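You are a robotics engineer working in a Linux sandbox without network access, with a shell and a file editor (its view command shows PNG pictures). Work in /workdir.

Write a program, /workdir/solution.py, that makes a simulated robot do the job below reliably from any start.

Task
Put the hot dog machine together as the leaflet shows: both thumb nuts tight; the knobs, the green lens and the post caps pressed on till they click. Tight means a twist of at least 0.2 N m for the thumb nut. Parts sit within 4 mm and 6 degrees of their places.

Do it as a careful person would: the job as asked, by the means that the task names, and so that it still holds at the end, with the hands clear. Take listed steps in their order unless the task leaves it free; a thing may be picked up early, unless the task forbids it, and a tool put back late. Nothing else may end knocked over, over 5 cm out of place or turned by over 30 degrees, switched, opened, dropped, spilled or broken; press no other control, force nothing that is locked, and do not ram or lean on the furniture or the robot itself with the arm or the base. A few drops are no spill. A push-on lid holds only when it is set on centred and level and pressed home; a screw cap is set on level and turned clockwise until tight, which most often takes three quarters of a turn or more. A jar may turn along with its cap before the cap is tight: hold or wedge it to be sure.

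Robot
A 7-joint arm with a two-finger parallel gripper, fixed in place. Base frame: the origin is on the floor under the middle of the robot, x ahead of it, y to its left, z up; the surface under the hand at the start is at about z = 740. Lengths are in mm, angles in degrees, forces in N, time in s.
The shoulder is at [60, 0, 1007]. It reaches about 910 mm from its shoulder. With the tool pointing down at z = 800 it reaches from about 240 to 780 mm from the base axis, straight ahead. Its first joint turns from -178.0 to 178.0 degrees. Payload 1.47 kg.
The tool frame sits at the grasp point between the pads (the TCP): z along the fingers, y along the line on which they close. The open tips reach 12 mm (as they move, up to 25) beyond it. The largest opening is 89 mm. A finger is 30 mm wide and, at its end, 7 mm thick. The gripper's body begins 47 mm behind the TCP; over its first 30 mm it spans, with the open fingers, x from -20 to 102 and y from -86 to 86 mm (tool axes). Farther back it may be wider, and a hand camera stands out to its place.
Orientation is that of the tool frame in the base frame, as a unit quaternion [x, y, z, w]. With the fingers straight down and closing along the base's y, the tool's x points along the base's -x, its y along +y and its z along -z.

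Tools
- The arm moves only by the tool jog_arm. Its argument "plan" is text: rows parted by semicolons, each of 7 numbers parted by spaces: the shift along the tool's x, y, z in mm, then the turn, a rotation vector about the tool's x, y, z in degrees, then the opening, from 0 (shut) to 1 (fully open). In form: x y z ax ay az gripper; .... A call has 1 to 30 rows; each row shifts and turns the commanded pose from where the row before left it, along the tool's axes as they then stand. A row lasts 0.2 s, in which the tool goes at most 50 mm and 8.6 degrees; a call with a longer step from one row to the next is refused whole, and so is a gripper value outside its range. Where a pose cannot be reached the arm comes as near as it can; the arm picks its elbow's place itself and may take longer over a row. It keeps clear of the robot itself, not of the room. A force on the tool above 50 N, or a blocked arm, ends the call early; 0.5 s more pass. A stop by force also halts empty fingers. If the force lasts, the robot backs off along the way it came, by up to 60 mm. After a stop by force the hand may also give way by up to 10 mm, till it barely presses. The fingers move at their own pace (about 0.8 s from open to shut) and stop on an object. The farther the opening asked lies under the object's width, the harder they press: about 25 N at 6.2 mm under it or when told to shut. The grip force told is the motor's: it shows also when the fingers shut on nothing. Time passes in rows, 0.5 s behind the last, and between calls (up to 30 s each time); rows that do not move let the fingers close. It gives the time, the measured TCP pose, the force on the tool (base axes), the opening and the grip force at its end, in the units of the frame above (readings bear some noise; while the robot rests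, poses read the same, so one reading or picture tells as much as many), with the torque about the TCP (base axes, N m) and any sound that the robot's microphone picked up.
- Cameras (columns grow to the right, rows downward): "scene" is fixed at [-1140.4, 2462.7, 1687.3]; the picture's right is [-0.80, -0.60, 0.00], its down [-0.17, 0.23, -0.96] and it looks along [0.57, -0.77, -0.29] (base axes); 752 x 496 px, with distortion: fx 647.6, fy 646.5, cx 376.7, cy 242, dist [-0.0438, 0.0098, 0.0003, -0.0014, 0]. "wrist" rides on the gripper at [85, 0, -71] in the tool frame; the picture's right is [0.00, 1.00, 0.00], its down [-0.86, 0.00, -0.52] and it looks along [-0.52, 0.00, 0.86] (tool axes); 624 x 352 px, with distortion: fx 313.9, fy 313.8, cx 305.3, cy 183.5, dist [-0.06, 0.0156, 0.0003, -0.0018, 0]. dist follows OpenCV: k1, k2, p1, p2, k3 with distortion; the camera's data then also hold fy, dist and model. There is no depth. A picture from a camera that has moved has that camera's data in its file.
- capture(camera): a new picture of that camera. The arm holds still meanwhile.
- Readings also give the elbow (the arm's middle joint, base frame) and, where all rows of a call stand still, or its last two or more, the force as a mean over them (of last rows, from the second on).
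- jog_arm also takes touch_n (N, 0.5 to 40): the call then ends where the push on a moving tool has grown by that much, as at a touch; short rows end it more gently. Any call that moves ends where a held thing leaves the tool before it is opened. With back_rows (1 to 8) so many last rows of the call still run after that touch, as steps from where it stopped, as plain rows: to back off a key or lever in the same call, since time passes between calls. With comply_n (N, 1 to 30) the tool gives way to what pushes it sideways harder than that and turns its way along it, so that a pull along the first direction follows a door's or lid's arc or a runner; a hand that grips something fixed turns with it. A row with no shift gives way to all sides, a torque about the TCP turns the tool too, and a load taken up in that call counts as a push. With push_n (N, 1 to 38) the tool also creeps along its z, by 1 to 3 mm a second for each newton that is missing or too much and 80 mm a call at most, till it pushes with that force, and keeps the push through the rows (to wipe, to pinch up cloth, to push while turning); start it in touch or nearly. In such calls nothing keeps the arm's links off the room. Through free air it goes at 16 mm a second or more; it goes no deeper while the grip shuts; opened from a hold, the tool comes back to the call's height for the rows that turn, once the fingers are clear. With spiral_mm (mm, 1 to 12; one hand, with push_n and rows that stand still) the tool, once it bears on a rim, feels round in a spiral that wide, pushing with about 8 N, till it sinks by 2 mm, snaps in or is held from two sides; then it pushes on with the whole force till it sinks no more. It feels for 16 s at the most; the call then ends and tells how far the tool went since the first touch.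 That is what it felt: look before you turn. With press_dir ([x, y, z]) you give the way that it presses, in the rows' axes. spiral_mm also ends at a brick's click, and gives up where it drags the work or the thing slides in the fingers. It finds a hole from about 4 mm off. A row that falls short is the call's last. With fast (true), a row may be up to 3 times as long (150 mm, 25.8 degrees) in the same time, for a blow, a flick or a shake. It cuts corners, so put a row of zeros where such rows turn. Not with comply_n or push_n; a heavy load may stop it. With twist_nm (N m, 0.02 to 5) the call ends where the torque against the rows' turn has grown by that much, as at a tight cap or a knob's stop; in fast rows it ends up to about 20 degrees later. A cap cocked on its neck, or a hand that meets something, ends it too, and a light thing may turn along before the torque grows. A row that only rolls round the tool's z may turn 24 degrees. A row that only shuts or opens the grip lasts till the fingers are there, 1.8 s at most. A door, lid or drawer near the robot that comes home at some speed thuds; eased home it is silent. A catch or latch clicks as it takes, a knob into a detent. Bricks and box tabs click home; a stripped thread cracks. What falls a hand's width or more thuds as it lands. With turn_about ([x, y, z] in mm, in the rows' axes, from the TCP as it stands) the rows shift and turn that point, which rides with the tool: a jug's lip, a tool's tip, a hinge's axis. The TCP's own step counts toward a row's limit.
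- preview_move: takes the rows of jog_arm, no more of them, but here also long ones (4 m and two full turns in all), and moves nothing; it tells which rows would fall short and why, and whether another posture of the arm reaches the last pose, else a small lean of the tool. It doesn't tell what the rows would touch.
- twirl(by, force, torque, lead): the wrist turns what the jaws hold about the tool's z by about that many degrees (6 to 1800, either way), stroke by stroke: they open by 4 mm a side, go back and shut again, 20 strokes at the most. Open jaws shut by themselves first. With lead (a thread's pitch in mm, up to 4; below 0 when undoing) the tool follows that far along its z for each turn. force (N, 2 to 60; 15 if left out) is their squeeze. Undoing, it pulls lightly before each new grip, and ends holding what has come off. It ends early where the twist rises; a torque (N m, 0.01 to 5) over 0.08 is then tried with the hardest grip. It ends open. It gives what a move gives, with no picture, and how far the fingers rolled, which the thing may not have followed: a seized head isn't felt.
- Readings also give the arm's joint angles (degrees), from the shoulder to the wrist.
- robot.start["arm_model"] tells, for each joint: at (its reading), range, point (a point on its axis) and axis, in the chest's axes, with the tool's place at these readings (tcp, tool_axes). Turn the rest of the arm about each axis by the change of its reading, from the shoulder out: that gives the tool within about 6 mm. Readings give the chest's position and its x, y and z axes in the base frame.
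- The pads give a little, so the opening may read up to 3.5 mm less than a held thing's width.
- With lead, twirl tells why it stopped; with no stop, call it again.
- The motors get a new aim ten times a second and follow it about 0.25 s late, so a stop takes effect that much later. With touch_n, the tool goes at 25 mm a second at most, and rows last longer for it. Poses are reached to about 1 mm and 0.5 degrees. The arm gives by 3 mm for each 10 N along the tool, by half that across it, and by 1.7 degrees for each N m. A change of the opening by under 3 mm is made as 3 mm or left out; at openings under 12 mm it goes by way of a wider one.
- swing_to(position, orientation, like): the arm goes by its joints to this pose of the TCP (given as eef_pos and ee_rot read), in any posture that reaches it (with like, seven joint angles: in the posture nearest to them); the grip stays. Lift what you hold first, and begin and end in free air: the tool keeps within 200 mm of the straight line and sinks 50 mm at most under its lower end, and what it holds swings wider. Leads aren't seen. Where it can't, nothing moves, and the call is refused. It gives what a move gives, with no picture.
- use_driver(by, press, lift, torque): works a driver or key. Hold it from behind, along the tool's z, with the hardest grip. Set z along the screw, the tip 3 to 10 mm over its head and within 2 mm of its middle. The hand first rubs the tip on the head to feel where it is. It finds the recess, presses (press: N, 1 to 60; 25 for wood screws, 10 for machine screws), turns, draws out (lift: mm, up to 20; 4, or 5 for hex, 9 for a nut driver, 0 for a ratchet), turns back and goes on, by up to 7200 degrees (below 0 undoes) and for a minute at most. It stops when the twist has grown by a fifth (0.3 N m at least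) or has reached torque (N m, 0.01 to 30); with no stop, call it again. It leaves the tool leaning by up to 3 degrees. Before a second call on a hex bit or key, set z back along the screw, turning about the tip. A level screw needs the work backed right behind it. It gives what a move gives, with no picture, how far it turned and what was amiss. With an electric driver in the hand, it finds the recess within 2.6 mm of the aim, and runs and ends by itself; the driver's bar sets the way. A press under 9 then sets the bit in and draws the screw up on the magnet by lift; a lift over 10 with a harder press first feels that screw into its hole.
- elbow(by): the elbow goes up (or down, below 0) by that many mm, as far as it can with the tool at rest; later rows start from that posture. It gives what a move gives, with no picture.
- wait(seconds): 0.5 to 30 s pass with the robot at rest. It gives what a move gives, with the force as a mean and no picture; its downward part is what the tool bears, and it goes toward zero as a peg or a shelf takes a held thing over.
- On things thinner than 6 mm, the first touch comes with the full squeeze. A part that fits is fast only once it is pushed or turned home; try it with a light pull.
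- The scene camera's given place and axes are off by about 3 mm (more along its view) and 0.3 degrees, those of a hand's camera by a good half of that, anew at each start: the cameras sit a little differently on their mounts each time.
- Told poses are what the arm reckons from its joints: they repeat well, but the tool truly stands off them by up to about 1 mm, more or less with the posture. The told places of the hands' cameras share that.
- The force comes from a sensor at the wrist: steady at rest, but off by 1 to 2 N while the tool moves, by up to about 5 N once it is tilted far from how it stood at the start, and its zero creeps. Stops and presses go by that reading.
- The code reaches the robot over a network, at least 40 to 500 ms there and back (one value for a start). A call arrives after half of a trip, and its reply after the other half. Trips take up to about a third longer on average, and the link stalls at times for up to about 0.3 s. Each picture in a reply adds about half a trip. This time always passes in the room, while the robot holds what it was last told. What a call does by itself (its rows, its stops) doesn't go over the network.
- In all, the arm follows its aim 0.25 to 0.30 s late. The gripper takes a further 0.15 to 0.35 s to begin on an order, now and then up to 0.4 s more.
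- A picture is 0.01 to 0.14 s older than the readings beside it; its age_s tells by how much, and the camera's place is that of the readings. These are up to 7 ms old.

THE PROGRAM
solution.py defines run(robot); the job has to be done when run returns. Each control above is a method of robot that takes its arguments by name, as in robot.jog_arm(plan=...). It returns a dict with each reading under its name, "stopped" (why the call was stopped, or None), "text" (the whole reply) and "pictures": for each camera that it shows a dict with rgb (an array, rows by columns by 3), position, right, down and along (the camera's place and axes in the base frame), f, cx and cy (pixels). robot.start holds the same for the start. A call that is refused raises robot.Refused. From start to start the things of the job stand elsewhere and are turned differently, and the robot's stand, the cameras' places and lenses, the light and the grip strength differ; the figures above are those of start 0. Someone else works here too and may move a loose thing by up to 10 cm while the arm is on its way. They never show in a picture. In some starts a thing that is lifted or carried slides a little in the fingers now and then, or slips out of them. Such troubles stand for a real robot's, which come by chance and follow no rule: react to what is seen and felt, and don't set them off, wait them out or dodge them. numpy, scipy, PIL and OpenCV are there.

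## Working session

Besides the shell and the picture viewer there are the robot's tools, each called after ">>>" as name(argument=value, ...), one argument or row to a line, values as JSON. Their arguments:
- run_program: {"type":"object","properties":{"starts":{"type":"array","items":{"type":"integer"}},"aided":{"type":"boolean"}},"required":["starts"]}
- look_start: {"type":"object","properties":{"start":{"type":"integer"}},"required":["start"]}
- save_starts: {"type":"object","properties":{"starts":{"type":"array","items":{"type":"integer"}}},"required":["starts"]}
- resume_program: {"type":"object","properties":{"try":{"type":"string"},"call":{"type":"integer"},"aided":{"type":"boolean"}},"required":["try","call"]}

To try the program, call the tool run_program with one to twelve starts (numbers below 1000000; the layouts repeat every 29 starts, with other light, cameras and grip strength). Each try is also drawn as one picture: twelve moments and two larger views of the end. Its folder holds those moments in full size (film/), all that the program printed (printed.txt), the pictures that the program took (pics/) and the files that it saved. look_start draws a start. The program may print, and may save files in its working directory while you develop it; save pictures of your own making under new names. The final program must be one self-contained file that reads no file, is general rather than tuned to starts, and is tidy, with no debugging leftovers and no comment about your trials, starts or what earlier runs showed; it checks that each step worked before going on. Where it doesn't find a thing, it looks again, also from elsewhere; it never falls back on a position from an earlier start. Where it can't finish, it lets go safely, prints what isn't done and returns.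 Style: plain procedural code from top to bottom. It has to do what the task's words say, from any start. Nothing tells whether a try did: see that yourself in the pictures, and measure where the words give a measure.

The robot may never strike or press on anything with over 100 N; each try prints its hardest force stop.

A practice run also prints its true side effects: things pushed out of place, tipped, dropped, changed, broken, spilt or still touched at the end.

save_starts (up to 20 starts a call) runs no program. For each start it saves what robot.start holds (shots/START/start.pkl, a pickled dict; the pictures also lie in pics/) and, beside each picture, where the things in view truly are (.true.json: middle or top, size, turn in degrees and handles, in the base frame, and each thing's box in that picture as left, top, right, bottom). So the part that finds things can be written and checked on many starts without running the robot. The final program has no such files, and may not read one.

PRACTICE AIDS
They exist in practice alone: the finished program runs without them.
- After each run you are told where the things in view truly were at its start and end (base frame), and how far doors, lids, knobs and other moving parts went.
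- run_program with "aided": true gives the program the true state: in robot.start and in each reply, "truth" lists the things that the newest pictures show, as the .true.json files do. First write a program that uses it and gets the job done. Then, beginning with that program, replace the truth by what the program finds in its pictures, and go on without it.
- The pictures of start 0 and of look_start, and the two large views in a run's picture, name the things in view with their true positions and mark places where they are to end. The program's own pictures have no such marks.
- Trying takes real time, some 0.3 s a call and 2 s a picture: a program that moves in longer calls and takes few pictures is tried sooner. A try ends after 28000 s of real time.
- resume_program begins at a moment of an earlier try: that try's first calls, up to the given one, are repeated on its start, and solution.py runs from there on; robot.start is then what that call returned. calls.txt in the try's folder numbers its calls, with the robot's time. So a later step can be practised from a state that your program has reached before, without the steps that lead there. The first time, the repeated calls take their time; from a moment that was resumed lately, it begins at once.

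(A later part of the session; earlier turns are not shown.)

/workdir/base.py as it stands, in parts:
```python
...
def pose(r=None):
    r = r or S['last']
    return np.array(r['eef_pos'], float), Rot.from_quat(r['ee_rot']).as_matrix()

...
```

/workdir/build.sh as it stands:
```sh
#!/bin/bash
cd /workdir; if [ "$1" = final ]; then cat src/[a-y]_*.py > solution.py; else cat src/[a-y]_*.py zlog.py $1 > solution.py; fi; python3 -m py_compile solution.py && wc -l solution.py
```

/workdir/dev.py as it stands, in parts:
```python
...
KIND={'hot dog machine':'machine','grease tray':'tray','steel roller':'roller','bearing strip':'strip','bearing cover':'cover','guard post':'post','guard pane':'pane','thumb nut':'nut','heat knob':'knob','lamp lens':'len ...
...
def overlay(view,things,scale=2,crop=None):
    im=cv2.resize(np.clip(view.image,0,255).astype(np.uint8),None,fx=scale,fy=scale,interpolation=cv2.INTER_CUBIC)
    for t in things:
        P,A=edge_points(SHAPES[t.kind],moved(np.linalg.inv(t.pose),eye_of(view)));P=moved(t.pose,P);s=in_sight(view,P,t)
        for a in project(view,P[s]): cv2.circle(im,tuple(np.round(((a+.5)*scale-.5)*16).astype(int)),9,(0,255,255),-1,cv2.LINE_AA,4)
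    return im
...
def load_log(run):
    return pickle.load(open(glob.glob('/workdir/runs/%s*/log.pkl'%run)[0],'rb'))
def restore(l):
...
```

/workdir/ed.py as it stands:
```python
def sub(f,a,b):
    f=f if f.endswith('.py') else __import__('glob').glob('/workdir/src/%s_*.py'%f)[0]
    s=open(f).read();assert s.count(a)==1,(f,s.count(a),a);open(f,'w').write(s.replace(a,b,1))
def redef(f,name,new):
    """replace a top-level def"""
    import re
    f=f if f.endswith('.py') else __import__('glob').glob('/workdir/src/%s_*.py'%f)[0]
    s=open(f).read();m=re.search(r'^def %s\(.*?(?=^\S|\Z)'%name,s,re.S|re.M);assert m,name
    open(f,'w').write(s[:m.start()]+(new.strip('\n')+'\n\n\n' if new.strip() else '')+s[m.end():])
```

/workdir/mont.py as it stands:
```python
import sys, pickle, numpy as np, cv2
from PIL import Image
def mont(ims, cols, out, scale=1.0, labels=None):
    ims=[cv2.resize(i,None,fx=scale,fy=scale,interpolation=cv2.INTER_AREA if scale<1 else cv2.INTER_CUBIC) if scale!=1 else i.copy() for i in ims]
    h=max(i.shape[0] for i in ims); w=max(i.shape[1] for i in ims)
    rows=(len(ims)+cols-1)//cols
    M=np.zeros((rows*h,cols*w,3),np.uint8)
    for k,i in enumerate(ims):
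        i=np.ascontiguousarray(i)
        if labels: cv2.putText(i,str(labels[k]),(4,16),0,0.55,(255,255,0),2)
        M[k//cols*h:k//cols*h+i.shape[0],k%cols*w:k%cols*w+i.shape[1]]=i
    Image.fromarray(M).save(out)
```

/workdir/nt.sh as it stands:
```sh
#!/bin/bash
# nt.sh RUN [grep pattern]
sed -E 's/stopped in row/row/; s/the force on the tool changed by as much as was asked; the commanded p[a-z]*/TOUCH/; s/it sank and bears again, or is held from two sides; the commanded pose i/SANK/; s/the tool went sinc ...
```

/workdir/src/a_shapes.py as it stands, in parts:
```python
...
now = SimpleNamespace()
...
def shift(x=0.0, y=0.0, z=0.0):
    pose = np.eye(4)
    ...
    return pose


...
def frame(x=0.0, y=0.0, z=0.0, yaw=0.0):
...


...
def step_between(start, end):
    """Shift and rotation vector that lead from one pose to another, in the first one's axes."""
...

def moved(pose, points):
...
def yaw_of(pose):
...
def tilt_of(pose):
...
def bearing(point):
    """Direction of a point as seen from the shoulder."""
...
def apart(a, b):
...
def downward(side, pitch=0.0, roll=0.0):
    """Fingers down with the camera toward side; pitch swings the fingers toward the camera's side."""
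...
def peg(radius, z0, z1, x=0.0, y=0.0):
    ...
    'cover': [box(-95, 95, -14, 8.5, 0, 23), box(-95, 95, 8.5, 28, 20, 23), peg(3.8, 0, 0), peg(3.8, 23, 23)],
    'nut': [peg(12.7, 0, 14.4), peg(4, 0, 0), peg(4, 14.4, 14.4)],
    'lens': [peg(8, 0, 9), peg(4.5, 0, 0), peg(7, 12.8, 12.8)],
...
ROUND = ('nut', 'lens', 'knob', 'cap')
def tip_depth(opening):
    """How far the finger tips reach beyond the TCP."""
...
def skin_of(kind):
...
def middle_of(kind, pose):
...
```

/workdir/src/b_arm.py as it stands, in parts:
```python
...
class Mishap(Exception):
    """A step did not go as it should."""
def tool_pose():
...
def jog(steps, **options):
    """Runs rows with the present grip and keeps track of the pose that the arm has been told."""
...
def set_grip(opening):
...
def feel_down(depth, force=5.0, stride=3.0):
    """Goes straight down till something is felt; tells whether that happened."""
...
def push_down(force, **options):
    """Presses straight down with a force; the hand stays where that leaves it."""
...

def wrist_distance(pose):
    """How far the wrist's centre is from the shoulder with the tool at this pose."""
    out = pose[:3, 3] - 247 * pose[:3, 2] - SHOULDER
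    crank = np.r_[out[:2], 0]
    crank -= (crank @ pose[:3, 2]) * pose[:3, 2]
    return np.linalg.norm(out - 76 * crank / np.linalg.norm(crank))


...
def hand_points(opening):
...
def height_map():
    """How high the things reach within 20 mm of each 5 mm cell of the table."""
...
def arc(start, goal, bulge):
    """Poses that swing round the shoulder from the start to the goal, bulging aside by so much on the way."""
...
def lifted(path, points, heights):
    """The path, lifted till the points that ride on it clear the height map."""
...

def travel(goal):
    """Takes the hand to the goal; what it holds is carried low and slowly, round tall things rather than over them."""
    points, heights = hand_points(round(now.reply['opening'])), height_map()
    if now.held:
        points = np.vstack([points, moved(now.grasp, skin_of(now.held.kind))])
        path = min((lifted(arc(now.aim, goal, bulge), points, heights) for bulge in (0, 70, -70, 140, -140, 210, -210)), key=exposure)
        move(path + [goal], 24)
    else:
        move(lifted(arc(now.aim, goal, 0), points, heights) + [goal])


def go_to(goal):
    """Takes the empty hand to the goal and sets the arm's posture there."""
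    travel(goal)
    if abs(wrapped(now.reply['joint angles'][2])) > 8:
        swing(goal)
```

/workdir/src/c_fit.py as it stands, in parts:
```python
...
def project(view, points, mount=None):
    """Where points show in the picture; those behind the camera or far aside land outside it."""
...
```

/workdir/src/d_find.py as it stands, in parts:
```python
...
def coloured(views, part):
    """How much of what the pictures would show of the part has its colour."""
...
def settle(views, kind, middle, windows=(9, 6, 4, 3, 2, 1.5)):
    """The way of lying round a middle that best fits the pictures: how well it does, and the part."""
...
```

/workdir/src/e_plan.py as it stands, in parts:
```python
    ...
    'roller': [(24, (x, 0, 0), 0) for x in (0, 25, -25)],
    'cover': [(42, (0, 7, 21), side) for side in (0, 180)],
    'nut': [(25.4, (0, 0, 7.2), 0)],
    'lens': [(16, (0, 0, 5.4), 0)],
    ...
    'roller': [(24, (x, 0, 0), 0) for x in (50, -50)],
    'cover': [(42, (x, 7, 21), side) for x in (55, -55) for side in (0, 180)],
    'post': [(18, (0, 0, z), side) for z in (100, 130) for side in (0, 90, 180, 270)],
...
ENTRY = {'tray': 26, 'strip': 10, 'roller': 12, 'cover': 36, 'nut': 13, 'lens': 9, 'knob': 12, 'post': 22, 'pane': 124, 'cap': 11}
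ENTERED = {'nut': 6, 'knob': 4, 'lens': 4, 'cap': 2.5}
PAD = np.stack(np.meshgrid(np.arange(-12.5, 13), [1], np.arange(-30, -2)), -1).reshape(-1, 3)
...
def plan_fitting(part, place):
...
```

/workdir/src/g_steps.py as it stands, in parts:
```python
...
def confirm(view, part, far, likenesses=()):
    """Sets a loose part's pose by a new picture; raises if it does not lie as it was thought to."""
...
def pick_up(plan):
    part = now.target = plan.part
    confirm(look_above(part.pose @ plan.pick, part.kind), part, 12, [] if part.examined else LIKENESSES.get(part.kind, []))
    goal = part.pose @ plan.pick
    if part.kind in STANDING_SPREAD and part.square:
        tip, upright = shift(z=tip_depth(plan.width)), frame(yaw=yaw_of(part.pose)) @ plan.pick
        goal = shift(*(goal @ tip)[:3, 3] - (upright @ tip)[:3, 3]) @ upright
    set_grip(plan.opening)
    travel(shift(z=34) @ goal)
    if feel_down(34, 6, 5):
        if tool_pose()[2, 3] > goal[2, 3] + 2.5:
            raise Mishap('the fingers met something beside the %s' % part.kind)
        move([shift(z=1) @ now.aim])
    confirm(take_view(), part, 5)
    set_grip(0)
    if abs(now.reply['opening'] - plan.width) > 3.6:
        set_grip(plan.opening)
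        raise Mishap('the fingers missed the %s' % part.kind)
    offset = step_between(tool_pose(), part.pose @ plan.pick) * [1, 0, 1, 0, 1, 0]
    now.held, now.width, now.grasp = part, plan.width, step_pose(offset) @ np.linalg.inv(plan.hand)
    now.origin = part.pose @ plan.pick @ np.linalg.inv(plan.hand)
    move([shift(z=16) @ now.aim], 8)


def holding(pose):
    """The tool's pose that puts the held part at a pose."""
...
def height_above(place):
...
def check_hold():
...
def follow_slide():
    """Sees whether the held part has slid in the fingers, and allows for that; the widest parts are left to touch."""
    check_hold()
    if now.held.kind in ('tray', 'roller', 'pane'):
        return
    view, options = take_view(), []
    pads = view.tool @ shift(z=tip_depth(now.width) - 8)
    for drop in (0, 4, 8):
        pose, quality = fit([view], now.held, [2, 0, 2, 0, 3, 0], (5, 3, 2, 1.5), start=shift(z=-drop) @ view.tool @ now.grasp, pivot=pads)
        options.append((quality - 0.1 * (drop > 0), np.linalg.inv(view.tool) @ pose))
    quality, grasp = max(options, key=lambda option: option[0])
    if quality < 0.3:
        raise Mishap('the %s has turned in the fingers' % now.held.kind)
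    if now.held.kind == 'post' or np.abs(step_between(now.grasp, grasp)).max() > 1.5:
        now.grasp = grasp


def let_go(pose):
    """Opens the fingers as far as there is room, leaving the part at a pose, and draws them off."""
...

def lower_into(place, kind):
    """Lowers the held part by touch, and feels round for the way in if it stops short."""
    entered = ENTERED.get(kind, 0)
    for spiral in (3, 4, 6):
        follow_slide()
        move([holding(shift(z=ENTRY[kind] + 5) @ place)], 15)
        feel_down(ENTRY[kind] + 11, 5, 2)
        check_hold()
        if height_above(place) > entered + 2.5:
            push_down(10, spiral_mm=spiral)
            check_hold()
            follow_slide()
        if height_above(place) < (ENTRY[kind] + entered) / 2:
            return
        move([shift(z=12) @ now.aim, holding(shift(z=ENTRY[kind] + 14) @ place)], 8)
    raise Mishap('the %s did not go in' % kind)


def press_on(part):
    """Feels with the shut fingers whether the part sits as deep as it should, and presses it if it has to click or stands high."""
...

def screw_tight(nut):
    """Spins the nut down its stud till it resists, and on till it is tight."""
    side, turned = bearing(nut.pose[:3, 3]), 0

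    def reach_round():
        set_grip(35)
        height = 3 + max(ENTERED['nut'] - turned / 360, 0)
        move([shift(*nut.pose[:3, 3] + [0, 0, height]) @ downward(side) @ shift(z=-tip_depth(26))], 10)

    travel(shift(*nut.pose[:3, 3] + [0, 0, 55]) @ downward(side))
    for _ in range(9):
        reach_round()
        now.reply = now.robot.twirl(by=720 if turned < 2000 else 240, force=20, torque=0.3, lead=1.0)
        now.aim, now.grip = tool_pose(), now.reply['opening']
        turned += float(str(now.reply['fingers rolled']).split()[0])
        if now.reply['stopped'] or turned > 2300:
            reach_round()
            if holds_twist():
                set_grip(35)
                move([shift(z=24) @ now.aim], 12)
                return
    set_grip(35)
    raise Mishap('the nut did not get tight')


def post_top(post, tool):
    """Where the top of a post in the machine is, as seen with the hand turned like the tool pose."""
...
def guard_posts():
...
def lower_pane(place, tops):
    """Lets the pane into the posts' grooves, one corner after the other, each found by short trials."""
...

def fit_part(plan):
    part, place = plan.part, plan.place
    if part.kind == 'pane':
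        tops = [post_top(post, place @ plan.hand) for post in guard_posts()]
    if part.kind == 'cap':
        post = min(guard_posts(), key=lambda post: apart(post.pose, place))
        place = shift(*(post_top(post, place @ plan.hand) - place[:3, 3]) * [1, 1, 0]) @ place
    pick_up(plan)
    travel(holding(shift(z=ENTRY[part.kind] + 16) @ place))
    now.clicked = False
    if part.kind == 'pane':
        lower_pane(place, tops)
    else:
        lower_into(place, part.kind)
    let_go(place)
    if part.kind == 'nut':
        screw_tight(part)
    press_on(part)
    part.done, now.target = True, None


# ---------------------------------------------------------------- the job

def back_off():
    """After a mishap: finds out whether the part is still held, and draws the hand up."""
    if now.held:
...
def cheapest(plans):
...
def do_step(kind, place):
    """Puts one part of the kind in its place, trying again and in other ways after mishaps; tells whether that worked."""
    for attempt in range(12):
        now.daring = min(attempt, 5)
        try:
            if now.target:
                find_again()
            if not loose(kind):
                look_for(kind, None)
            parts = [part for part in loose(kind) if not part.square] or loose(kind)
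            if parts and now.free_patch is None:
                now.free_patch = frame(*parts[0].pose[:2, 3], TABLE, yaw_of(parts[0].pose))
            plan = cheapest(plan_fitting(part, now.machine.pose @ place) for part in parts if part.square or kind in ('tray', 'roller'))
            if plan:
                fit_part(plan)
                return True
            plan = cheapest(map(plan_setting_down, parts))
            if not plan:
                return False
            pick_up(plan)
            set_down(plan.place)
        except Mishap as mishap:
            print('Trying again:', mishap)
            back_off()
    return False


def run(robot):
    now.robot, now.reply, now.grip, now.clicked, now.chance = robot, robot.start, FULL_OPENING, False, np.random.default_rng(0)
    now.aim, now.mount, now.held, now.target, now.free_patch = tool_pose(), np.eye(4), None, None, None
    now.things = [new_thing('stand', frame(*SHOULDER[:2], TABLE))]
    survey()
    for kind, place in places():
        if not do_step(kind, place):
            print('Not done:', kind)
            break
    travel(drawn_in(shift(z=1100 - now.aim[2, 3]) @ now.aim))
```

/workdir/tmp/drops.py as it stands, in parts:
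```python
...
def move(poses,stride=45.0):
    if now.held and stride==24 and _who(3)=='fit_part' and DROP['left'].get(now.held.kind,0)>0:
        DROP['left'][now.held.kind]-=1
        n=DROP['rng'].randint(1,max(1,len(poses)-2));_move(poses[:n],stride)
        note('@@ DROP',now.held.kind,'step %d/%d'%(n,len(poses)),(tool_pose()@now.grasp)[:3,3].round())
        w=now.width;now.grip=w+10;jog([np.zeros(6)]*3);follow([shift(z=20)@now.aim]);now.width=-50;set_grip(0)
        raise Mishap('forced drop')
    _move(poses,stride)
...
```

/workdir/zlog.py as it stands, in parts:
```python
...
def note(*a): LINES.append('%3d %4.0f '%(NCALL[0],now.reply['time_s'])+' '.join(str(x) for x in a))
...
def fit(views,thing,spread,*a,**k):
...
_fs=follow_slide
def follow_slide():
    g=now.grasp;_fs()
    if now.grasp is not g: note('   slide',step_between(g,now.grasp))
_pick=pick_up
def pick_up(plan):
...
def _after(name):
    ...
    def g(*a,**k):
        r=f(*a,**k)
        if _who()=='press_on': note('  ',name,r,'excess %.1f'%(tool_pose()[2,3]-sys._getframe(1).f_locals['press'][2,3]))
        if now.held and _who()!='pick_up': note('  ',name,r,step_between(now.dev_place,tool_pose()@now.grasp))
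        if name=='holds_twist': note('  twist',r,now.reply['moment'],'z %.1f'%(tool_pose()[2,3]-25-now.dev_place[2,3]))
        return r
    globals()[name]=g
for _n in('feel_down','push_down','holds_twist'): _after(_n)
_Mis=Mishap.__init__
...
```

```bash
cd /workdir && cat > e1.py <<'E'
from ed import *
sub('a',"'nut': [peg(12.7, 0, 14.4), peg(4, 0, 0), peg(4, 14.4, 14.4)],","'nut': [peg(12.7, 4, 14.4), peg(8, 0, 4), peg(4, 0, 0), peg(4, 14.4, 14.4)],")
redef('b','travel','''
def travel(goal):
    """Takes the hand to the goal; what it holds is carried low and slowly, round tall things rather than over them."""
    points, heights = hand_points(round(now.reply['opening'])), height_map()
    if now.held:
        points = np.vstack([points, moved(now.grasp, skin_of(now.held.kind))])
        path = min((lifted(arc(now.aim, goal, bulge), points, heights) for bulge in (0, 70, -70, 140, -140, 210, -210)), key=exposure)
        move(path + [goal], 24)
    else:
        move(lifted(arc(now.aim, goal, 0), points, heights) + [goal])
    miss = step_between(tool_pose(), goal)
    if np.linalg.norm(miss[:3]) > 1.6 or np.linalg.norm(miss[3:]) > 0.55:
        now.aim = tool_pose()
        move([goal], 10)
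''')
sub('b','''def wrist_distance(pose):''','''def unwind():
    """Rolls the hand back to the middle of the last joint's range."""
    roll = -now.reply['joint angles'][6]
    jog([np.array([0, 0, 0, 0, 0, roll / 9])] * 9)


def wrist_distance(pose):''')
sub('e',"'cover': [(42, (0, 7, 21), side) for side in (0, 180)],","'cover': [(42, (0, 7, 18), side) for side in (0, 180)],")
sub('e',"'cover': [(42, (x, 7, 21), side)","'cover': [(42, (x, 7, 18), side)")
sub('e',"ENTERED = {'nut': 6,","ENTERED = {'cover': 4.5, 'nut': 6,")
sub('e',"'nut': [(25.4, (0, 0, 7.2), 0)],","'nut': [(25.4, (0, 0, 9.2), 0)],")
redef('g','holds_twist','')
redef('g','screw_tight','''
def screw_tight(nut):
    """Spins the nut down its stud till the wrist has felt it take half again the twist that is asked."""
    side, turned = bearing(nut.pose[:3, 3]), 0

    def over_nut(height):
        return shift(*nut.pose[:3, 3] + [0, 0, height]) @ downward(side) @ shift(z=-tip_depth(26))

    travel(over_nut(32))
    set_grip(35)
    for _ in range(14):
        move([over_nut(3 + max(ENTERED['nut'] - turned / 360, 0))], 10)
        now.reply = now.robot.twirl(by=720 if turned < 2000 else 240, force=20, torque=0.3, lead=1.0)
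        now.aim, tight = tool_pose(), 'torque asked' in str(now.reply['stopped'])
        turned += float(now.reply['fingers rolled'])
        set_grip(35)
        unwind()
        if tight:
            move([over_nut(32)], 12)
            return
    raise Mishap('the nut did not get tight')
''')
sub('g','''    if now.held.kind in ('tray', 'roller', 'pane'):
        return
''','''    if now.held.kind in ('tray', 'roller', 'pane'):
        return False
''')
sub('g','''    if now.held.kind == 'post' or np.abs(step_between(now.grasp, grasp)).max() > 1.5:
        now.grasp = grasp
''','''    slid = np.abs(step_between(now.grasp, grasp)).max() > 1.5
    if slid or now.held.kind == 'post':
        now.grasp = grasp
    return slid
''')
redef('g','lower_into','''
def has_entered(kind, height):
    return height < (ENTRY[kind] + ENTERED.get(kind, 0)) / 2


def lower_into(place, kind):
    """Lowers the held part by touch, and feels round for the way in if it stops short or has slid."""
    for spiral in (3, 4, 6):
        slid = follow_slide()
        move([holding(shift(z=ENTRY[kind] + 5) @ place)], 15)
        feel_down(ENTRY[kind] + 11, 5, 2)
        check_hold()
        if height_above(place) > ENTERED.get(kind, 0) + 2.5 - 4 * (slid and kind == 'strip'):
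            push_down(10, spiral_mm=spiral)
            follow_slide()
        if has_entered(kind, height_above(place)):
            return
        move([shift(z=12) @ now.aim, holding(shift(z=ENTRY[kind] + 14) @ place)], 8)
    raise Mishap('the %s did not go in' % kind)
''')
redef('g','fit_part','''
def fit_part(plan):
    part, place = plan.part, plan.place
    if part.kind == 'pane':
        tops = [post_top(post, place @ plan.hand) for post in guard_posts()]
    if part.kind == 'cap':
        post = min(guard_posts(), key=lambda post: apart(post.pose, place))
        place = shift(*(post_top(post, place @ plan.hand) - place[:3, 3]) * [1, 1, 0]) @ place
    if sits_on(part, place):
        part.pose = place
        travel(shift(z=40) @ place @ plan.hand)
    else:
        pick_up(plan)
        travel(holding(shift(z=ENTRY[part.kind] + 16) @ place))
        now.clicked = False
        if part.kind == 'pane':
            lower_pane(place, tops)
        else:
            lower_into(place, part.kind)
        let_go(place)
    if part.kind == 'nut':
        screw_tight(part)
    press_on(part)
    part.done, now.target = True, None
''')
sub('g','def fit_part(plan):','''def sits_on(part, place):
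    """Whether a small part is on its pin already; it may be fast there, and must not be pulled."""
    return part.kind in ROUND and tilt_of(part.pose) < 15 and apart(part.pose, place) < 5 and has_entered(part.kind, part.pose[2, 3] - place[2, 3])


def fit_part(plan):''')
sub('g','''            plan = cheapest(plan_fitting(part, now.machine.pose @ place) for part in parts if part.square or kind in ('tray', 'roller'))
''','''            ready = [part for part in parts if part.square or kind in ('tray', 'roller') or sits_on(part, place)]
            plan = cheapest(plan_fitting(part, place) for part in ready)
''')
sub('g',"if not do_step(kind, place):","if not do_step(kind, now.machine.pose @ place):")
sub('g',"    part = now.target = plan.part\n    confirm(look_above","    part = plan.part\n    confirm(look_above")
sub('g',"            if plan:\n                fit_part(plan)\n                return True\n            plan = cheapest(map(plan_setting_down, parts))\n            if not plan:\n                return False\n            pick_up(plan)",
        "            if plan:\n                now.target = plan.part\n                fit_part(plan)\n                return True\n            plan = cheapest(map(plan_setting_down, parts))\n            if not plan:\n                return False\n            now.target = plan.part\n            pick_up(plan)")
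sub('zlog.py',"for _n in('feel_down','push_down','holds_twist'): _after(_n)","for _n in('feel_down','push_down'): _after(_n)")
sub('zlog.py',"    g=now.grasp;_fs()\n    if now.grasp is not g: note('   slide',step_between(g,now.grasp))","    g=now.grasp;r=_fs()\n    if now.grasp is not g: note('   slide',step_between(g,now.grasp))\n    return r")
E
python3 e1.py && ./build.sh && cat t33.py | head -40
```

```text
1455 solution.py
from dev import *
import sys
# offline planner + travel test over logged surveys
now.chance=np.random.default_rng(0);now.daring=0
for run in sys.argv[1:]:
    L=load_log(run);l=[x for x in L if x['tag'].startswith('look_above')][0];restore(l)
    for t in now.things: t.square=True;t.examined=False
    now.outline=cv2.convexHull(np.vstack([moved(t.pose,skin_of(t.kind))[:,:2] for t in now.things[1:]]).astype(np.float32))
    now.free_patch=[t for t in now.things if t.kind=='tray'][0].pose;print(run,now.machine.pose[:3,3])
    for kind,place in places():
        t0=time.time();parts=loose(kind)
        if not parts: print(kind,'missing');continue
        p=cheapest(plan_fitting(q,now.machine.pose@place) for q in parts);tag=''
        if not p:
            p=cheapest(map(plan_setting_down,parts));tag='SETDOWN'
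            if not p: print(kind,'NO PLAN',[q.pose[:3,3] for q in parts]);parts[0].done=True;continue
            tag+=' lean %.0f cost %.0f'%(lean_of(p.part.pose@p.pick),p.cost);p.part.pose=p.place;p=plan_fitting(p.part,now.machine.pose@place)
        t1=time.time();now.held=p.part;now.grasp=np.linalg.inv(p.hand);now.reply={'opening':p.width};now.aim=shift(z=16)@p.part.pose@p.pick
        out=[]
        import dev;dev.move=lambda path,stride=45: out.append(path)
        travel(holding(shift(z=ENTRY[kind]+16)@p.place));P=np.array([q[:3,3] for q in out[0]]);now.held=None
        tip=(p.hand@shift(z=tip_depth(p.width)))[:3,3]
        print('%-6s cost %.0f open %.0f lean %2.0f %2.0f tip'%(kind,p.cost,p.opening,lean_of(p.part.pose@p.pick),lean_of(p.place@p.hand)),tip.round(1),'path %d len %.0f/%.0f top %.0f'%(len(P),np.linalg.norm(np.diff(P[:,:2],axis=0),axis=1).sum(),np.linalg.norm(P[0,:2]-P[-1,:2]),P[:,2].max()-(p.part.pose@p.pick)[2,3]),'t %.1f %.1f'%(t1-t0,time.time()-t1),tag)
        p.part.pose=p.place;p.part.done=True
```

```bash
cd /workdir && python3 - <<'E'
from ed import *
sub('g',"if height_above(place) > ENTERED.get(kind, 0) + 2.5 - 4 * (slid and kind == 'strip'):","if height_above(place) > ENTERED.get(kind, 0) + 2.5 or (slid and kind == 'strip'):")
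E
./build.sh && python3 t33.py 021_start3 | grep -E "cover|nut|lens|knob|post|pane|cap|021"
```

```text
1455 solution.py
Traceback (most recent call last):
  File "/workdir/t33.py", line 6, in <module>
    L=load_log(run);l=[x for x in L if x['tag'].startswith('look_above')][0];restore(l)
                      ~~~~~~~~~~~~~~~~~~~~~~~~~~~~~~~~~~~~~~~~~~~~~~~~~~~^^^
IndexError: list index out of range
```

```bash
cd /workdir && sed -i "s/if x\['tag'\].startswith('look_above')\]\[0\]/if 'look_above' in x['tag']][0]/; s/now.reply={'opening':p.width}/now.reply={'opening':p.width,'eef_pos':[0,0,0],'ee_rot':[0,0,0,1]}/; s/out.append(path)/out.append(path)/" t33.py && python3 t33.py 021_start3 | grep -E "cover|nut|lens|knob|post|pane|cap|021"
```

```text
021_start3 [432.07   1.68 740.  ]
cover  cost 13 open 58 lean  0  0 tip [ 0.   7.  11.3] path 42 len 559/555 top 141 t 0.8 0.1 
cover  cost 12 open 58 lean  0  0 tip [ 0.   7.  11.3] path 29 len 356/348 top 141 t 0.0 0.0 
nut    cost 10 open 41 lean  0  0 tip [ 0.  -0.   1.2] path 62 len 749/735 top 141 t 0.4 0.1 
nut    cost 25 open 41 lean 15 15 tip [-0.9 -0.   5.7] path 34 len 480/365 top 141 t 0.1 0.0 
lens   cost 30 open 32 lean  8  8 tip [-0.3 -0.   3.4] path 54 len 657/617 top 95 t 0.3 0.1 
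knob   cost 13 open 50 lean  0  0 tip [ 0.  -0.   1.8] path 50 len 600/546 top 126 t 0.5 0.1 
knob   cost 13 open 50 lean  0  0 tip [ 0.  -0.   1.8] path 24 len 295/276 top 128 t 0.6 0.0 SETDOWN lean 38 cost 39
post   cost 10 open 34 lean  0  0 tip [  0.  -0. 122.] path 18 len 256/254 top 134 t 0.4 0.0 
post   cost 10 open 34 lean  0  0 tip [  0.  -0. 122.] path 24 len 329/281 top 120 t 0.0 0.0 
pane   cost 5 open 20 lean  2  0 tip [ 0. -0. 84.] path 19 len 270/270 top 217 t 0.2 0.0 
cap    cost 13 open 41 lean  0  0 tip [ 0.  -0.   1.8] path 51 len 899/705 top 225 t 0.4 0.1 
cap    cost 13 open 41 lean  0  0 tip [ 0.  -0.   1.8] path 30 len 378/370 top 225 t 0.1 0.0 
```

>>> run_program(
  starts=[0,1,3,24,5,16],
  aided=true,
)

```text
start 0: the program ran to its end; ended at 752 s after 284 calls; force stops 0; side effects: none; picture: runs/022_start0/film.png
truly, at the start (base frame, mm): hot dog machine middle [375.0, 118.0, 800.0], turned -90.0 degrees; grease tray middle [410.0, -187.0, 753.0], turned -177.0 degrees; steel roller middle [368.0, 511.0, 764.0], turned -1.0 degrees; steel roller middle [367.0, 469.0, 764.0], turned -1.0 degrees; steel roller middle [365.0, 425.0, 764.0], turned -1.0 degrees; steel roller middle [364.0, 379.0, 764.0], turned -1.0 degrees; steel roller middle [363.0, 335.0, 764.0], turned -1.0 degrees; bearing strip middle [413.0, 700.0, 754.0], turned 80.0 degrees; bearing cover middle [404.0, -323.0, 751.0], turned -86.0 degrees; guard post middle [583.0, 334.0, 823.0], turned 96.0 degrees; bearing strip middle [349.0, 600.0, 754.0], turned 88.0 degrees; bearing cover middle [380.0, -388.0, 751.0], turned -90.0 degrees; guard post middle [624.0, -38.0, 823.0], turned -84.0 degrees; guard pane middle [606.0, 148.0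, 804.0], turned -84.0 degrees; thumb nut middle [558.0, -469.0, 747.0], turned 118.0 degrees; heat knob middle [671.0, -139.0, 750.0], turned 147.0 degrees
truly, at the end (base frame, mm): hot dog machine middle [375.0, 118.0, 800.0], turned -90.0 degrees; grease tray middle [409.0, 117.0, 803.0], turned -90.0 degrees; steel roller middle [368.0, 511.0, 764.0], turned -1.0 degrees; steel roller middle [367.0, 469.0, 764.0], turned -1.0 degrees; steel roller middle [365.0, 425.0, 764.0], turned -1.0 degrees; steel roller middle [364.0, 379.0, 764.0], turned -1.0 degrees; steel roller middle [363.0, 335.0, 764.0], turned -1.0 degrees; bearing cover middle [404.0, -323.0, 751.0], turned -86.0 degrees; guard post middle [583.0, 334.0, 823.0], turned 96.0 degrees; bearing strip middle [408.0, 253.0, 829.0], turned 90.0 degrees; bearing cover middle [380.0, -388.0, 751.0], turned -90.0 degrees; guard post middle [624.0, -38.0, 823.0], turned -84.0 degrees; guard pane middle [606.0, 148.0, 804.0], turned -84.0 degrees; heat knob middle [671.0, -139.0, 750.0], turned 147.0 degrees; lamp lens middle [467.0, 575.0, 747.0], turned -85.0 degrees; roller rest middle [365.0, 424.0, 751.0], turned -1.0 degrees
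Trying again: the arm was stopped on its way
Trying again: the strip does not sit right
Not done: strip
done 2 calls 282 pics 76 cpu 207

start 1: the program ran to its end; ended at 1506 s after 552 calls; force stops 0; side effects: none; picture: runs/022_start1/film.png
truly, at the start (base frame, mm): hot dog machine middle [408.0, -46.0, 800.0], turned 94.0 degrees; grease tray middle [399.0, -339.0, 753.0], turned 1.0 degrees; steel roller middle [397.0, 368.0, 764.0], turned 1.0 degrees; steel roller middle [397.0, 326.0, 764.0], turned 1.0 degrees; steel roller middle [398.0, 282.0, 764.0], turned 1.0 degrees; steel roller middle [398.0, 236.0, 764.0], turned 1.0 degrees; steel roller middle [399.0, 192.0, 764.0], turned 1.0 degrees; bearing strip middle [350.0, 424.0, 754.0], turned -89.0 degrees; bearing cover middle [416.0, -474.0, 751.0], turned -88.0 degrees; guard post middle [591.0, 142.0, 823.0], turned 91.0 degrees; bearing strip middle [434.0, 519.0, 754.0], turned 132.0 degrees; bearing cover middle [376.0, -535.0, 751.0], turned -90.0 degrees; guard post middle [595.0, -232.0, 823.0], turned -89.0 degrees; guard pane middle [595.0, -45.0, 804.0], turned -89.0 degrees; thumb nut middle [556.0, -447.0, 747.0], turned 153.0 degrees; heat knob middle [695.0, -106.0, 750.0], turned 62.0 degrees
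truly, at the end (base frame, mm): hot dog machine middle [408.0, -46.0, 800.0], turned 94.0 degrees; grease tray middle [377.0, -50.0, 803.0], turned -85.0 degrees; steel roller middle [305.0, -54.0, 835.0], turned -85.0 degrees; steel roller middle [341.0, -52.0, 835.0], turned -86.0 degrees; steel roller middle [377.0, -48.0, 835.0], turned -86.0 degrees; steel roller middle [413.0, -46.0, 835.0], turned -86.0 degrees; steel roller middle [449.0, -42.0, 835.0], turned -86.0 degrees; bearing strip middle [366.0, 87.0, 829.0], turned -86.0 degrees; bearing cover middle [388.0, -192.0, 836.0], turned -86.0 degrees; guard post middle [500.0, -187.0, 870.0], turned -86.0 degrees; bearing strip middle [387.0, -184.0, 829.0], turned 94.0 degrees; bearing cover middle [365.0, 94.0, 836.0], turned 95.0 degrees; guard post middle [477.0, 108.0, 870.0], turned 94.0 degrees; guard pane middle [489.0, -39.0, 877.0], turned -86.0 degrees; thumb nut middle [388.0, -199.0, 855.0], turned 152.0 degrees; heat knob middle [509.0, 22.0, 807.0], turned 81.0 degrees
done 20 calls 552 pics 81 cpu 107

start 3: the program ran to its end; ended at 1346 s after 592 calls; force stops 0; side effects: none; picture: runs/022_start3/film.png
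truly, at the start (base frame, mm): hot dog machine middle [399.0, 1.0, 800.0], turned -89.0 degrees; grease tray middle [408.0, -282.0, 753.0], turned -1.0 degrees; steel roller middle [403.0, 416.0, 764.0], turned 1.0 degrees; steel roller middle [403.0, 374.0, 764.0], turned 1.0 degrees; steel roller middle [403.0, 330.0, 764.0], turned 1.0 degrees; steel roller middle [404.0, 284.0, 764.0], turned 1.0 degrees; steel roller middle [404.0, 240.0, 764.0], turned 1.0 degrees; bearing strip middle [354.0, 496.0, 754.0], turned 88.0 degrees; bearing cover middle [374.0, -408.0, 751.0], turned -93.0 degrees; guard post middle [572.0, 148.0, 823.0], turned 93.0 degrees; bearing strip middle [353.0, 568.0, 754.0], turned 113.0 degrees; bearing cover middle [373.0, -486.0, 751.0], turned -92.0 degrees; guard post middle [591.0, -226.0, 823.0], turned -87.0 degrees; guard pane middle [584.0, -39.0, 804.0], turned -87.0 degrees; thumb nut middle [796.0, -248.0, 747.0], turned 29.0 degrees; heat knob middle [555.0, -420.0, 750.0], turned -3.0 degrees
truly, at the end (base frame, mm): hot dog machine middle [399.0, 1.0, 800.0], turned -89.0 degrees; grease tray middle [427.0, 3.0, 803.0], turned -89.0 degrees; steel roller middle [502.0, 3.0, 835.0], turned -89.0 degrees; steel roller middle [466.0, 2.0, 835.0], turned -89.0 degrees; steel roller middle [358.0, 2.0, 835.0], turned -89.0 degrees; steel roller middle [431.0, 3.0, 835.0], turned -89.0 degrees; steel roller middle [394.0, 3.0, 835.0], turned -89.0 degrees; bearing strip middle [432.0, -133.0, 829.0], turned 91.0 degrees; bearing cover middle [430.0, 146.0, 836.0], turned 90.0 degrees; guard post middle [572.0, 148.0, 823.0], turned 93.0 degrees; bearing strip middle [429.0, 137.0, 829.0], turned 91.0 degrees; bearing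 cover middle [460.0, -448.0, 749.0], turned -87.0 degrees; guard post middle [591.0, -226.0, 823.0], turned -87.0 degrees; guard pane middle [584.0, -39.0, 804.0], turned -87.0 degrees; thumb nut middle [796.0, -248.0, 747.0], turned 29.0 degrees; heat knob middle [559.0, -404.0, 750.0], turned -10.0 degrees
Trying again: the cover is not where it was
Trying again: the cover is not where it was
Trying again: the cover is not where it was
Trying again: the cover is not where it was
Trying again: the fingers missed the cover
Trying again: the cover is not where it was
Trying again: the cover is not where it was
Trying again: the fingers missed the cover
Trying again: the cover is not where it was
Trying again: the fingers missed the cover
Trying again: the cover is not where it was
Trying again: the fingers missed the cover
Not done: cover
done 9 calls 592 pics 139 cpu 280

start 24: the program ran to its end; ended at 1604 s after 627 calls; force stops 0; side effects: none; picture: runs/022_start24/film.png
truly, at the start (base frame, mm): hot dog machine middle [368.0, 196.0, 800.0], turned -95.0 degrees; grease tray middle [340.0, -87.0, 753.0], turned -4.0 degrees; steel roller middle [344.0, 604.0, 764.0], turned 3.0 degrees; steel roller middle [346.0, 562.0, 764.0], turned 3.0 degrees; steel roller middle [348.0, 518.0, 764.0], turned 3.0 degrees; steel roller middle [350.0, 472.0, 764.0], turned 3.0 degrees; steel roller middle [353.0, 428.0, 764.0], turned 3.0 degrees; bearing strip middle [395.0, 765.0, 754.0], turned -94.0 degrees; bearing cover middle [330.0, -213.0, 751.0], turned -90.0 degrees; guard post middle [592.0, 407.0, 823.0], turned 86.0 degrees; bearing strip middle [461.0, 696.0, 754.0], turned -72.0 degrees; bearing cover middle [271.0,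 -380.0, 751.0], turned -23.0 degrees; guard post middle [564.0, 35.0, 823.0], turned -94.0 degrees; guard pane middle [580.0, 221.0, 804.0], turned -94.0 degrees; thumb nut middle [510.0, -127.0, 747.0], turned -156.0 degrees; heat knob middle [399.0, -407.0, 750.0], turned 11.0 degrees
truly, at the end (base frame, mm): hot dog machine middle [368.0, 196.0, 800.0], turned -96.0 degrees; grease tray middle [401.0, 191.0, 803.0], turned 85.0 degrees; steel roller middle [471.0, 186.0, 835.0], turned 85.0 degrees; steel roller middle [435.0, 189.0, 835.0], turned 84.0 degrees; steel roller middle [399.0, 193.0, 835.0], turned 85.0 degrees; steel roller middle [363.0, 196.0, 835.0], turned 84.0 degrees; steel roller middle [328.0, 200.0, 835.0], turned 84.0 degrees; bearing strip middle [387.0, 59.0, 829.0], turned -96.0 degrees; bearing cover middle [414.0, 336.0, 836.0], turned 84.0 degrees; guard post middle [274.0, 56.0, 870.0], turned -96.0 degrees; bearing cover middle [387.0, 50.0, 836.0], turned -96.0 degrees; guard post middle [302.0, 351.0, 870.0], turned 84.0 degrees; guard pane middle [288.0, 204.0, 877.0], turned -96.0 degrees; thumb nut middle [415.0, 343.0, 855.0], turned -122.0 degrees; heat knob middle [269.0, 266.0, 807.0], turned 111.0 degrees; post cap middle [302.0, 351.0, 945.0], turned -45.0 degrees
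Trying again: the cover is not where it was
done 20 calls 625 pics 99 cpu 124

start 5: the program ran to its end; ended at 1704 s after 692 calls; force stops 0; side effects: none; picture: runs/022_start5/film.png
truly, at the start (base frame, mm): hot dog machine middle [345.0, -201.0, 800.0], turned 44.0 degrees; grease tray middle [157.0, -400.0, 753.0], turned -46.0 degrees; steel roller middle [694.0, 42.0, 764.0], turned -58.0 degrees; steel roller middle [659.0, 20.0, 764.0], turned -58.0 degrees; steel roller middle [621.0, -3.0, 764.0], turned -58.0 degrees; steel roller middle [582.0, -28.0, 764.0], turned -58.0 degrees; steel roller middle [545.0, -51.0, 764.0], turned -58.0 degrees; bearing strip middle [785.0, 159.0, 754.0], turned -138.0 degrees; bearing cover middle [33.0, -483.0, 751.0], turned -122.0 degrees; guard post middle [631.0, -225.0, 823.0], turned 45.0 degrees; bearing strip middle [849.0, 6.0, 754.0], turned -129.0 degrees; bearing cover middle [3.0, -692.0, 751.0], turned 35.0 degrees; guard post middle [366.0, -489.0, 823.0], turned -135.0 degrees; guard pane middle [500.0, -359.0, 804.0], turned -135.0 degrees; heat knob middle [351.0, -607.0, 750.0], turned 9.0 degrees; lamp lens middle [472.0, -306.0, 747.0], turned -164.0 degrees
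truly, at the end (base frame, mm): hot dog machine middle [345.0, -201.0, 800.0], turned 44.0 degrees; grease tray middle [323.0, -178.0, 803.0], turned 43.0 degrees; steel roller middle [274.0, -125.0, 835.0], turned 44.0 degrees; steel roller middle [298.0, -151.0, 835.0], turned 44.0 degrees; steel roller middle [323.0, -178.0, 835.0], turned 44.0 degrees; steel roller middle [348.0, -204.0, 835.0], turned 44.0 degrees; steel roller middle [372.0, -230.0, 835.0], turned 44.0 degrees; bearing strip middle [225.0, -271.0, 829.0], turned -136.0 degrees; bearing cover middle [219.0, -277.0, 836.0], turned -137.0 degrees; guard post middle [631.0, -225.0, 823.0], turned 45.0 degrees; bearing strip middle [421.0, -84.0, 829.0], turned -136.0 degrees; bearing cover middle [427.0, -78.0, 836.0], turned 43.0 degrees; guard post middle [366.0, -489.0, 823.0], turned -135.0 degrees; guard pane middle [500.0, -359.0, 804.0], turned -135.0 degrees; thumb nut middle [432.0, -73.0, 855.0], turned 94.0 degrees; heat knob middle [351.0, -607.0, 750.0], turned 9.0 degrees
Trying again: the cover is not where it was
Trying again: the lens is not where it was
Trying again: the lens is not where it was
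Trying again: the lens is not where it was
Trying again: the lens is not where it was
Trying again: the lens is not where it was
Trying again: the lens is not where it was
Trying again: the lens is not where it was
Trying again: the lens is not where it was
Trying again: the lens is not where it was
Trying again: the lens is not where it was
Trying again: the lens is not where it was
Trying again: the lens is not where it was
Not done: lens
done 12 calls 692 pics 150 cpu 161

start 16: the program ran to its end; ended at 1713 s after 584 calls; force stops 0; side effects: none; picture: runs/022_start16/film.png
truly, at the start (base frame, mm): hot dog machine middle [330.0, 314.0, 800.0], turned -46.0 degrees; grease tray middle [520.0, 124.0, 753.0], turned 45.0 degrees; steel roller middle [55.0, 594.0, 764.0], turned 46.0 degrees; steel roller middle [-66.0, 740.0, 752.0], turned 48.0 degrees; steel roller middle [117.0, 534.0, 764.0], turned 46.0 degrees; steel roller middle [150.0, 503.0, 764.0], turned 46.0 degrees; steel roller middle [182.0, 472.0, 764.0], turned 46.0 degrees; bearing strip middle [-74.0, 604.0, 754.0], turned 140.0 degrees; bearing cover middle [667.0, 47.0, 751.0], turned -29.0 degrees; guard post middle [318.0, 601.0, 823.0], turned 134.0 degrees; bearing strip middle [-60.0, 675.0, 754.0], turned -45.0 degrees; bearing cover middle [744.0, -92.0, 751.0], turned -48.0 degrees; guard post middle [580.0, 334.0, 823.0], turned -46.0 degrees; guard pane middle [450.0, 469.0, 804.0], turned -46.0 degrees; thumb nut middle [672.0, 430.0, 747.0], turned 28.0 degrees; heat knob middle [425.0, 588.0, 750.0], turned 63.0 degrees
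truly, at the end (base frame, mm): hot dog machine middle [330.0, 314.0, 800.0], turned -46.0 degrees; grease tray middle [355.0, 336.0, 803.0], turned 134.0 degrees; steel roller middle [302.0, 285.0, 835.0], turned 134.0 degrees; steel roller middle [406.0, 386.0, 835.0], turned 134.0 degrees; steel roller middle [328.0, 310.0, 835.0], turned 134.0 degrees; steel roller middle [354.0, 335.0, 835.0], turned 134.0 degrees; steel roller middle [379.0, 360.0, 835.0], turned 134.0 degrees; bearing strip middle [259.0, 434.0, 829.0], turned 134.0 degrees; bearing cover middle [455.0, 233.0, 836.0], turned -46.0 degrees; guard post middle [375.0, 151.0, 870.0], turned -46.0 degrees; bearing strip middle [448.0, 239.0, 829.0], turned -46.0 degrees; bearing cover middle [254.0, 441.0, 836.0], turned 134.0 degrees; guard post middle [169.0, 364.0, 870.0], turned 134.0 degrees; guard pane middle [272.0, 259.0, 877.0], turned -46.0 degrees; thumb nut middle [249.0, 445.0, 855.0], turned -102.0 degrees; heat knob middle [296.0, 197.0, 807.0], turned 61.0 degrees
done 20 calls 584 pics 84 cpu 109
```

```bash
cd /workdir; ls runs/022_start1/film; echo; ./nt.sh 022_start0 . 170 | awk '$1>=60' | grep -v 'fit look\|fit survey\|REFUSED' | head -70
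```

```text
00_0s.png
01_36s.png
02_107s.png
03_149s.png
04_218s.png
05_306s.png
06_424s.png
07_589s.png
08_967s.png
09_1137s.png
10_1338s.png
11_1506s.png

 60 163 feel_down True [-0. -1.2 0.1 0.1 0.1 -0.3]
 65 172 feel_down True excess -0.6
 66 173 == strip at [348. 601. 740.] cost 12.2 open 28 roll -64 -34 lean 0 0 fit_part
 71 187 fit refit strip v20 [ 1.5 -0.6 0. 0. 0. -0.1] q0.82
 75 194 fit refit strip v21 [-0.7 -0. 0. 0. 0. -0. ] q0.83
 77 198 held 12.0
 79 204 fit follow_slide strip v22 [ 0.1 0. -0.8 -0. 0.4 -0. ] q0.72
 81 208 feel_down True [ 0.2 -0.1 8.8 -0. 0.1 0.1]
 82 208 . {'push_n': 10, 'spiral_mm': 3} row 8: SANK {'went': [-0.6, -0.5, -8.0]} F [-0.3, -0.2, 0.7] M [0.01, -0.15, 0.01] open 12.0
 82 211 push_down None [-1. -0.1 0.3 -0. 0.9 -0.1]
 83 211 fit follow_slide strip v23 [ 0.1 0. -0.8 -0. -0.3 0. ] q0.71
 88 220 feel_down True excess -0.7
 89 221 == strip at [411. 700. 740.] cost 26.6 open 31 roll -164 0 lean 15 15 do_step
 94 244 fit refit strip v24 [-1.9 1.7 0. 0. 0. 0.1] q0.63
 98 251 fit refit strip v25 [-0.3 -2.2 0. 0. 0. 0.1] q0.53
100 255 held 24.8
104 275 feel_down True [-0.2 0.3 0.5 0.1 0.1 -0.3]
124 324 examine strip [ 461. -183. 754.] v29 True [ 461. -183. 754.] yaw 63 tilt 0 True q0.60
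124 324 truth [([461.0, -183.0, 754.0], 153.0, 0)]
124 324 == strip at [ 461. -183. 740.] cost 13.1 open 28 roll -89 3 lean 0 0 fit_part
126 328 fit refit strip v32 [-0.3 -0.4 0. 0. 0. -0. ] q0.98
130 335 fit refit strip v33 [-0. 0.5 0. 0. 0. 0.1] q0.78
132 339 held 12.0
133 339 . row 4: the held thing left the tool; the commanded pose is now the measured one {} F [-0.3, 0.1, 0.3] M [0.0, -0.03, 0.0] open 0.0
133 341 !! MISHAP the arm was stopped on its way tool [ 451. -205. 866.] open 0.0
154 393 examine strip [ 453. -199. 754.] v37 True [ 453. -198. 754.] yaw 66 tilt 0 True q0.60
154 393 truth [([458.0, -188.0, 754.0], 156.0, 0)]
154 393 == strip at [ 453. -198. 740.] cost 14.0 open 28 roll -84 3 lean 0 0 fit_part
157 398 fit refit strip v40 [-0.8 -0.3 0. 0. 0. -0. ] q0.70
161 405 fit refit strip v41 [ 0.1 0.2 0. 0. 0. -0.2] q0.46
163 409 held 12.0
165 415 fit follow_slide strip v42 [-0.4 0. -0.1 -0. 0.1 -0. ] q0.46
167 419 feel_down True [ 0.5 -0.3 3.6 -0.1 0.4 0. ]
168 419 . {'push_n': 10, 'spiral_mm': 3} {'went': [-1.8, -0.3, -0.7]} F [0.2, -1.3, 7.0] M [-0.12, 0.01, -0.52] open 12.4
168 437 push_down None [-0.6 -0.6 2.2 1. -1. 1.5]
169 437 fit follow_slide strip v43 [-0.5 0. -0.1 -0. 1.3 -0. ] q0.37
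174 445 feel_down True excess 3.7
177 450 feel_down True excess 3.6
178 450 . {'push_n': 12} F [-3.1, 0.4, 11.8] M [-0.06, 0.2, -0.02] open 0.0
178 452 push_down None excess 3.4
179 453 !! MISHAP the strip does not sit right tool [429. -18. 881.] open 0.0
198 516 examine strip [397. -18. 847.] v47 True [396. -18. 834.] yaw 0 tilt 4 False q0.59
198 516 truth [([396.0, -18.0, 834.0], -90.0, 3)]
198 516 == strip at [395. -19. 820.] cost 14.8 open 28 roll 2 -31 lean 4 0 do_step
201 525 fit refit strip v50 [-0.3 -0.3 -0. 0. 0. -0.1] q0.90
205 532 fit refit strip v51 [ 0.3 0.4 0. -0. -0. 0. ] q0.82
207 535 held 12.0
209 542 feel_down True [ 0.1 0.4 -0.8 -0.1 -0.2 0.2]
229 609 examine strip [ 411. -186. 754.] v55 False q0.33
229 609 truth [([411.0, -186.0, 754.0], -147.0, 0)]
239 636 examine strip [ 411. -186. 754.] v58 False q0.39
239 636 truth [([411.0, -186.0, 754.0], -147.0, 0)]
271 721 examine strip [720. 550. 769.] v70 False q0.00
281 747 examine strip [409. 251. 845.] v73 False q0.40
281 747 truth [([408.0, 253.0, 829.0], 90.0, 0)]
```

View /workdir/runs/022_start1/film.png

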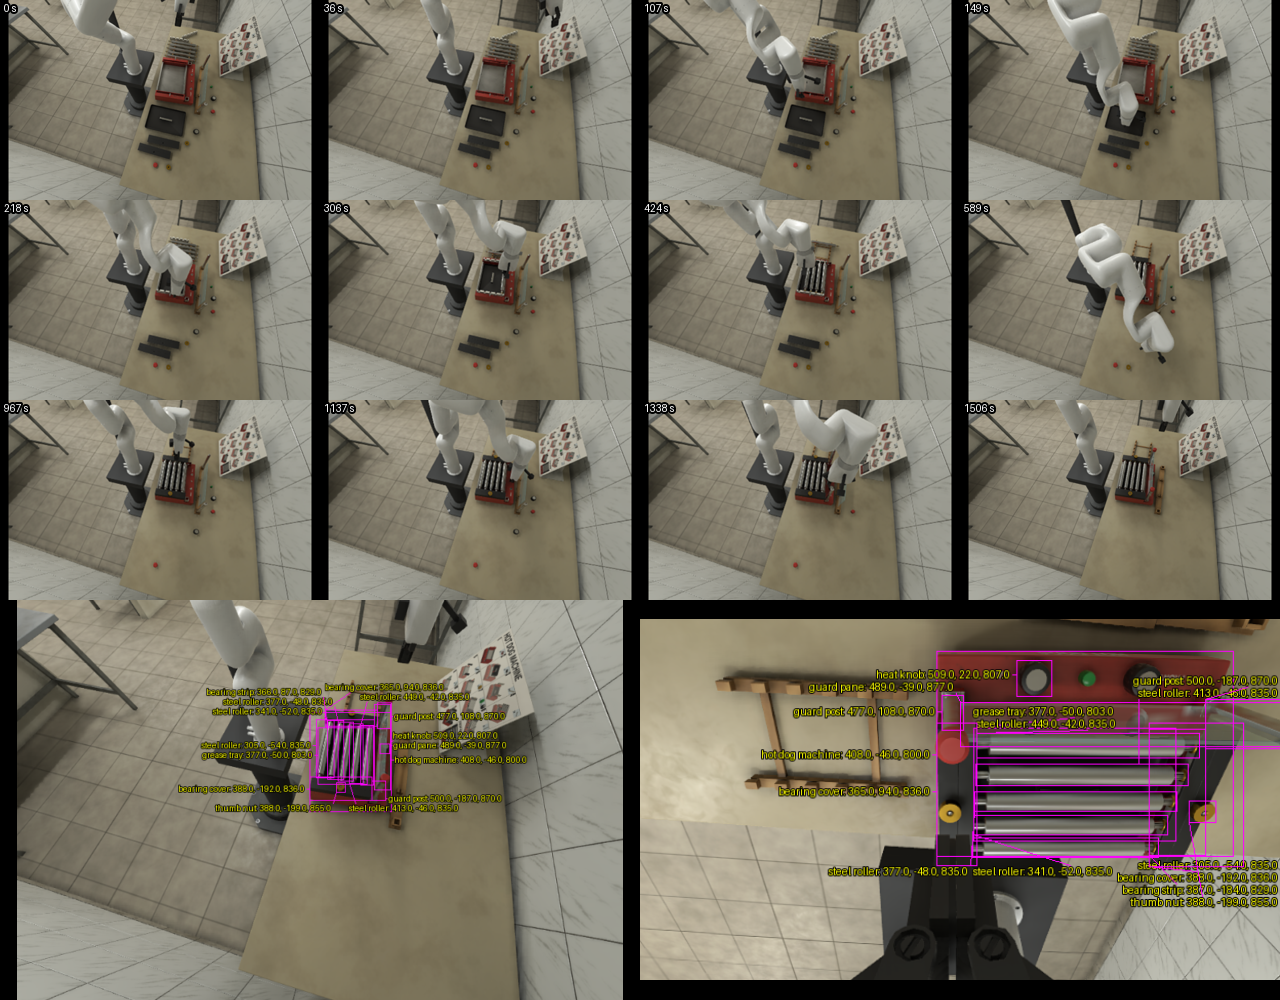

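```bash
cd /workdir && cat > ex.py <<'E'
"""ex.py RUN kind idx x y z yaw: replays settle on three views, prints options"""
from dev import *
L=load_log(sys.argv[1]);kind=sys.argv[2];i=int(sys.argv[3]);V=[restore(L[j]) for j in (i,i+1,i+2)];x,y,z,a=map(float,sys.argv[4:8])
t0=time.time();q,p=settle(V,kind,frame(x,y,z,a));print('q %.2f'%q,'%.1fs'%(time.time()-t0))
if p: print(middle_of(kind,p.pose),'yaw %.0f tilt %.0f'%(yaw_of(p.pose),tilt_of(p.pose)),'col %.2f'%coloured(V,p),'fit %.2f'%fit(V,p,[1,1,0,0,0,0],(1.5,))[1])
print([(t['centre'],t['yaw'],t['tilt']) for t in V[1].truth or [] if KIND.get(t['name'])==kind])
if len(sys.argv)>8:
    ims=[];h=int(sys.argv[8]);sc=max(1,round(230/h))
    for tt in ([],[p] if p else []):
        for v in V:
            c=project(v,np.array([[x,y,z]]))[0].round().astype(int);im=np.pad(overlay(v,tt,sc),((h*sc,)*2,(h*sc,)*2,(0,0)));ims.append(im[c[1]*sc:(c[1]+2*h)*sc,c[0]*sc:(c[0]+2*h)*sc])
    mont(ims,3,'/workdir/tmp/a.png',1,['']*6)
E
python3 ex.py 022_start0 strip 37 453 -199 754 66;python3 ex.py 022_start0 strip 55 411 -186 754 123 120
```

```text
q 0.59 1.6s
[ 453.08 -198.4   754.  ] yaw 66 tilt 0 col 0.26 fit 0.64
[([458.0, -188.0, 754.0], 156.0, 0), ([408.0, 253.0, 829.0], 90.0, 0)]
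q 0.33 1.7s
[ 411.01 -185.89  754.  ] yaw 123 tilt 0 col 0.11 fit 0.85
[([411.0, -186.0, 754.0], -147.0, 0), ([408.0, 253.0, 829.0], 90.0, 0)]
```

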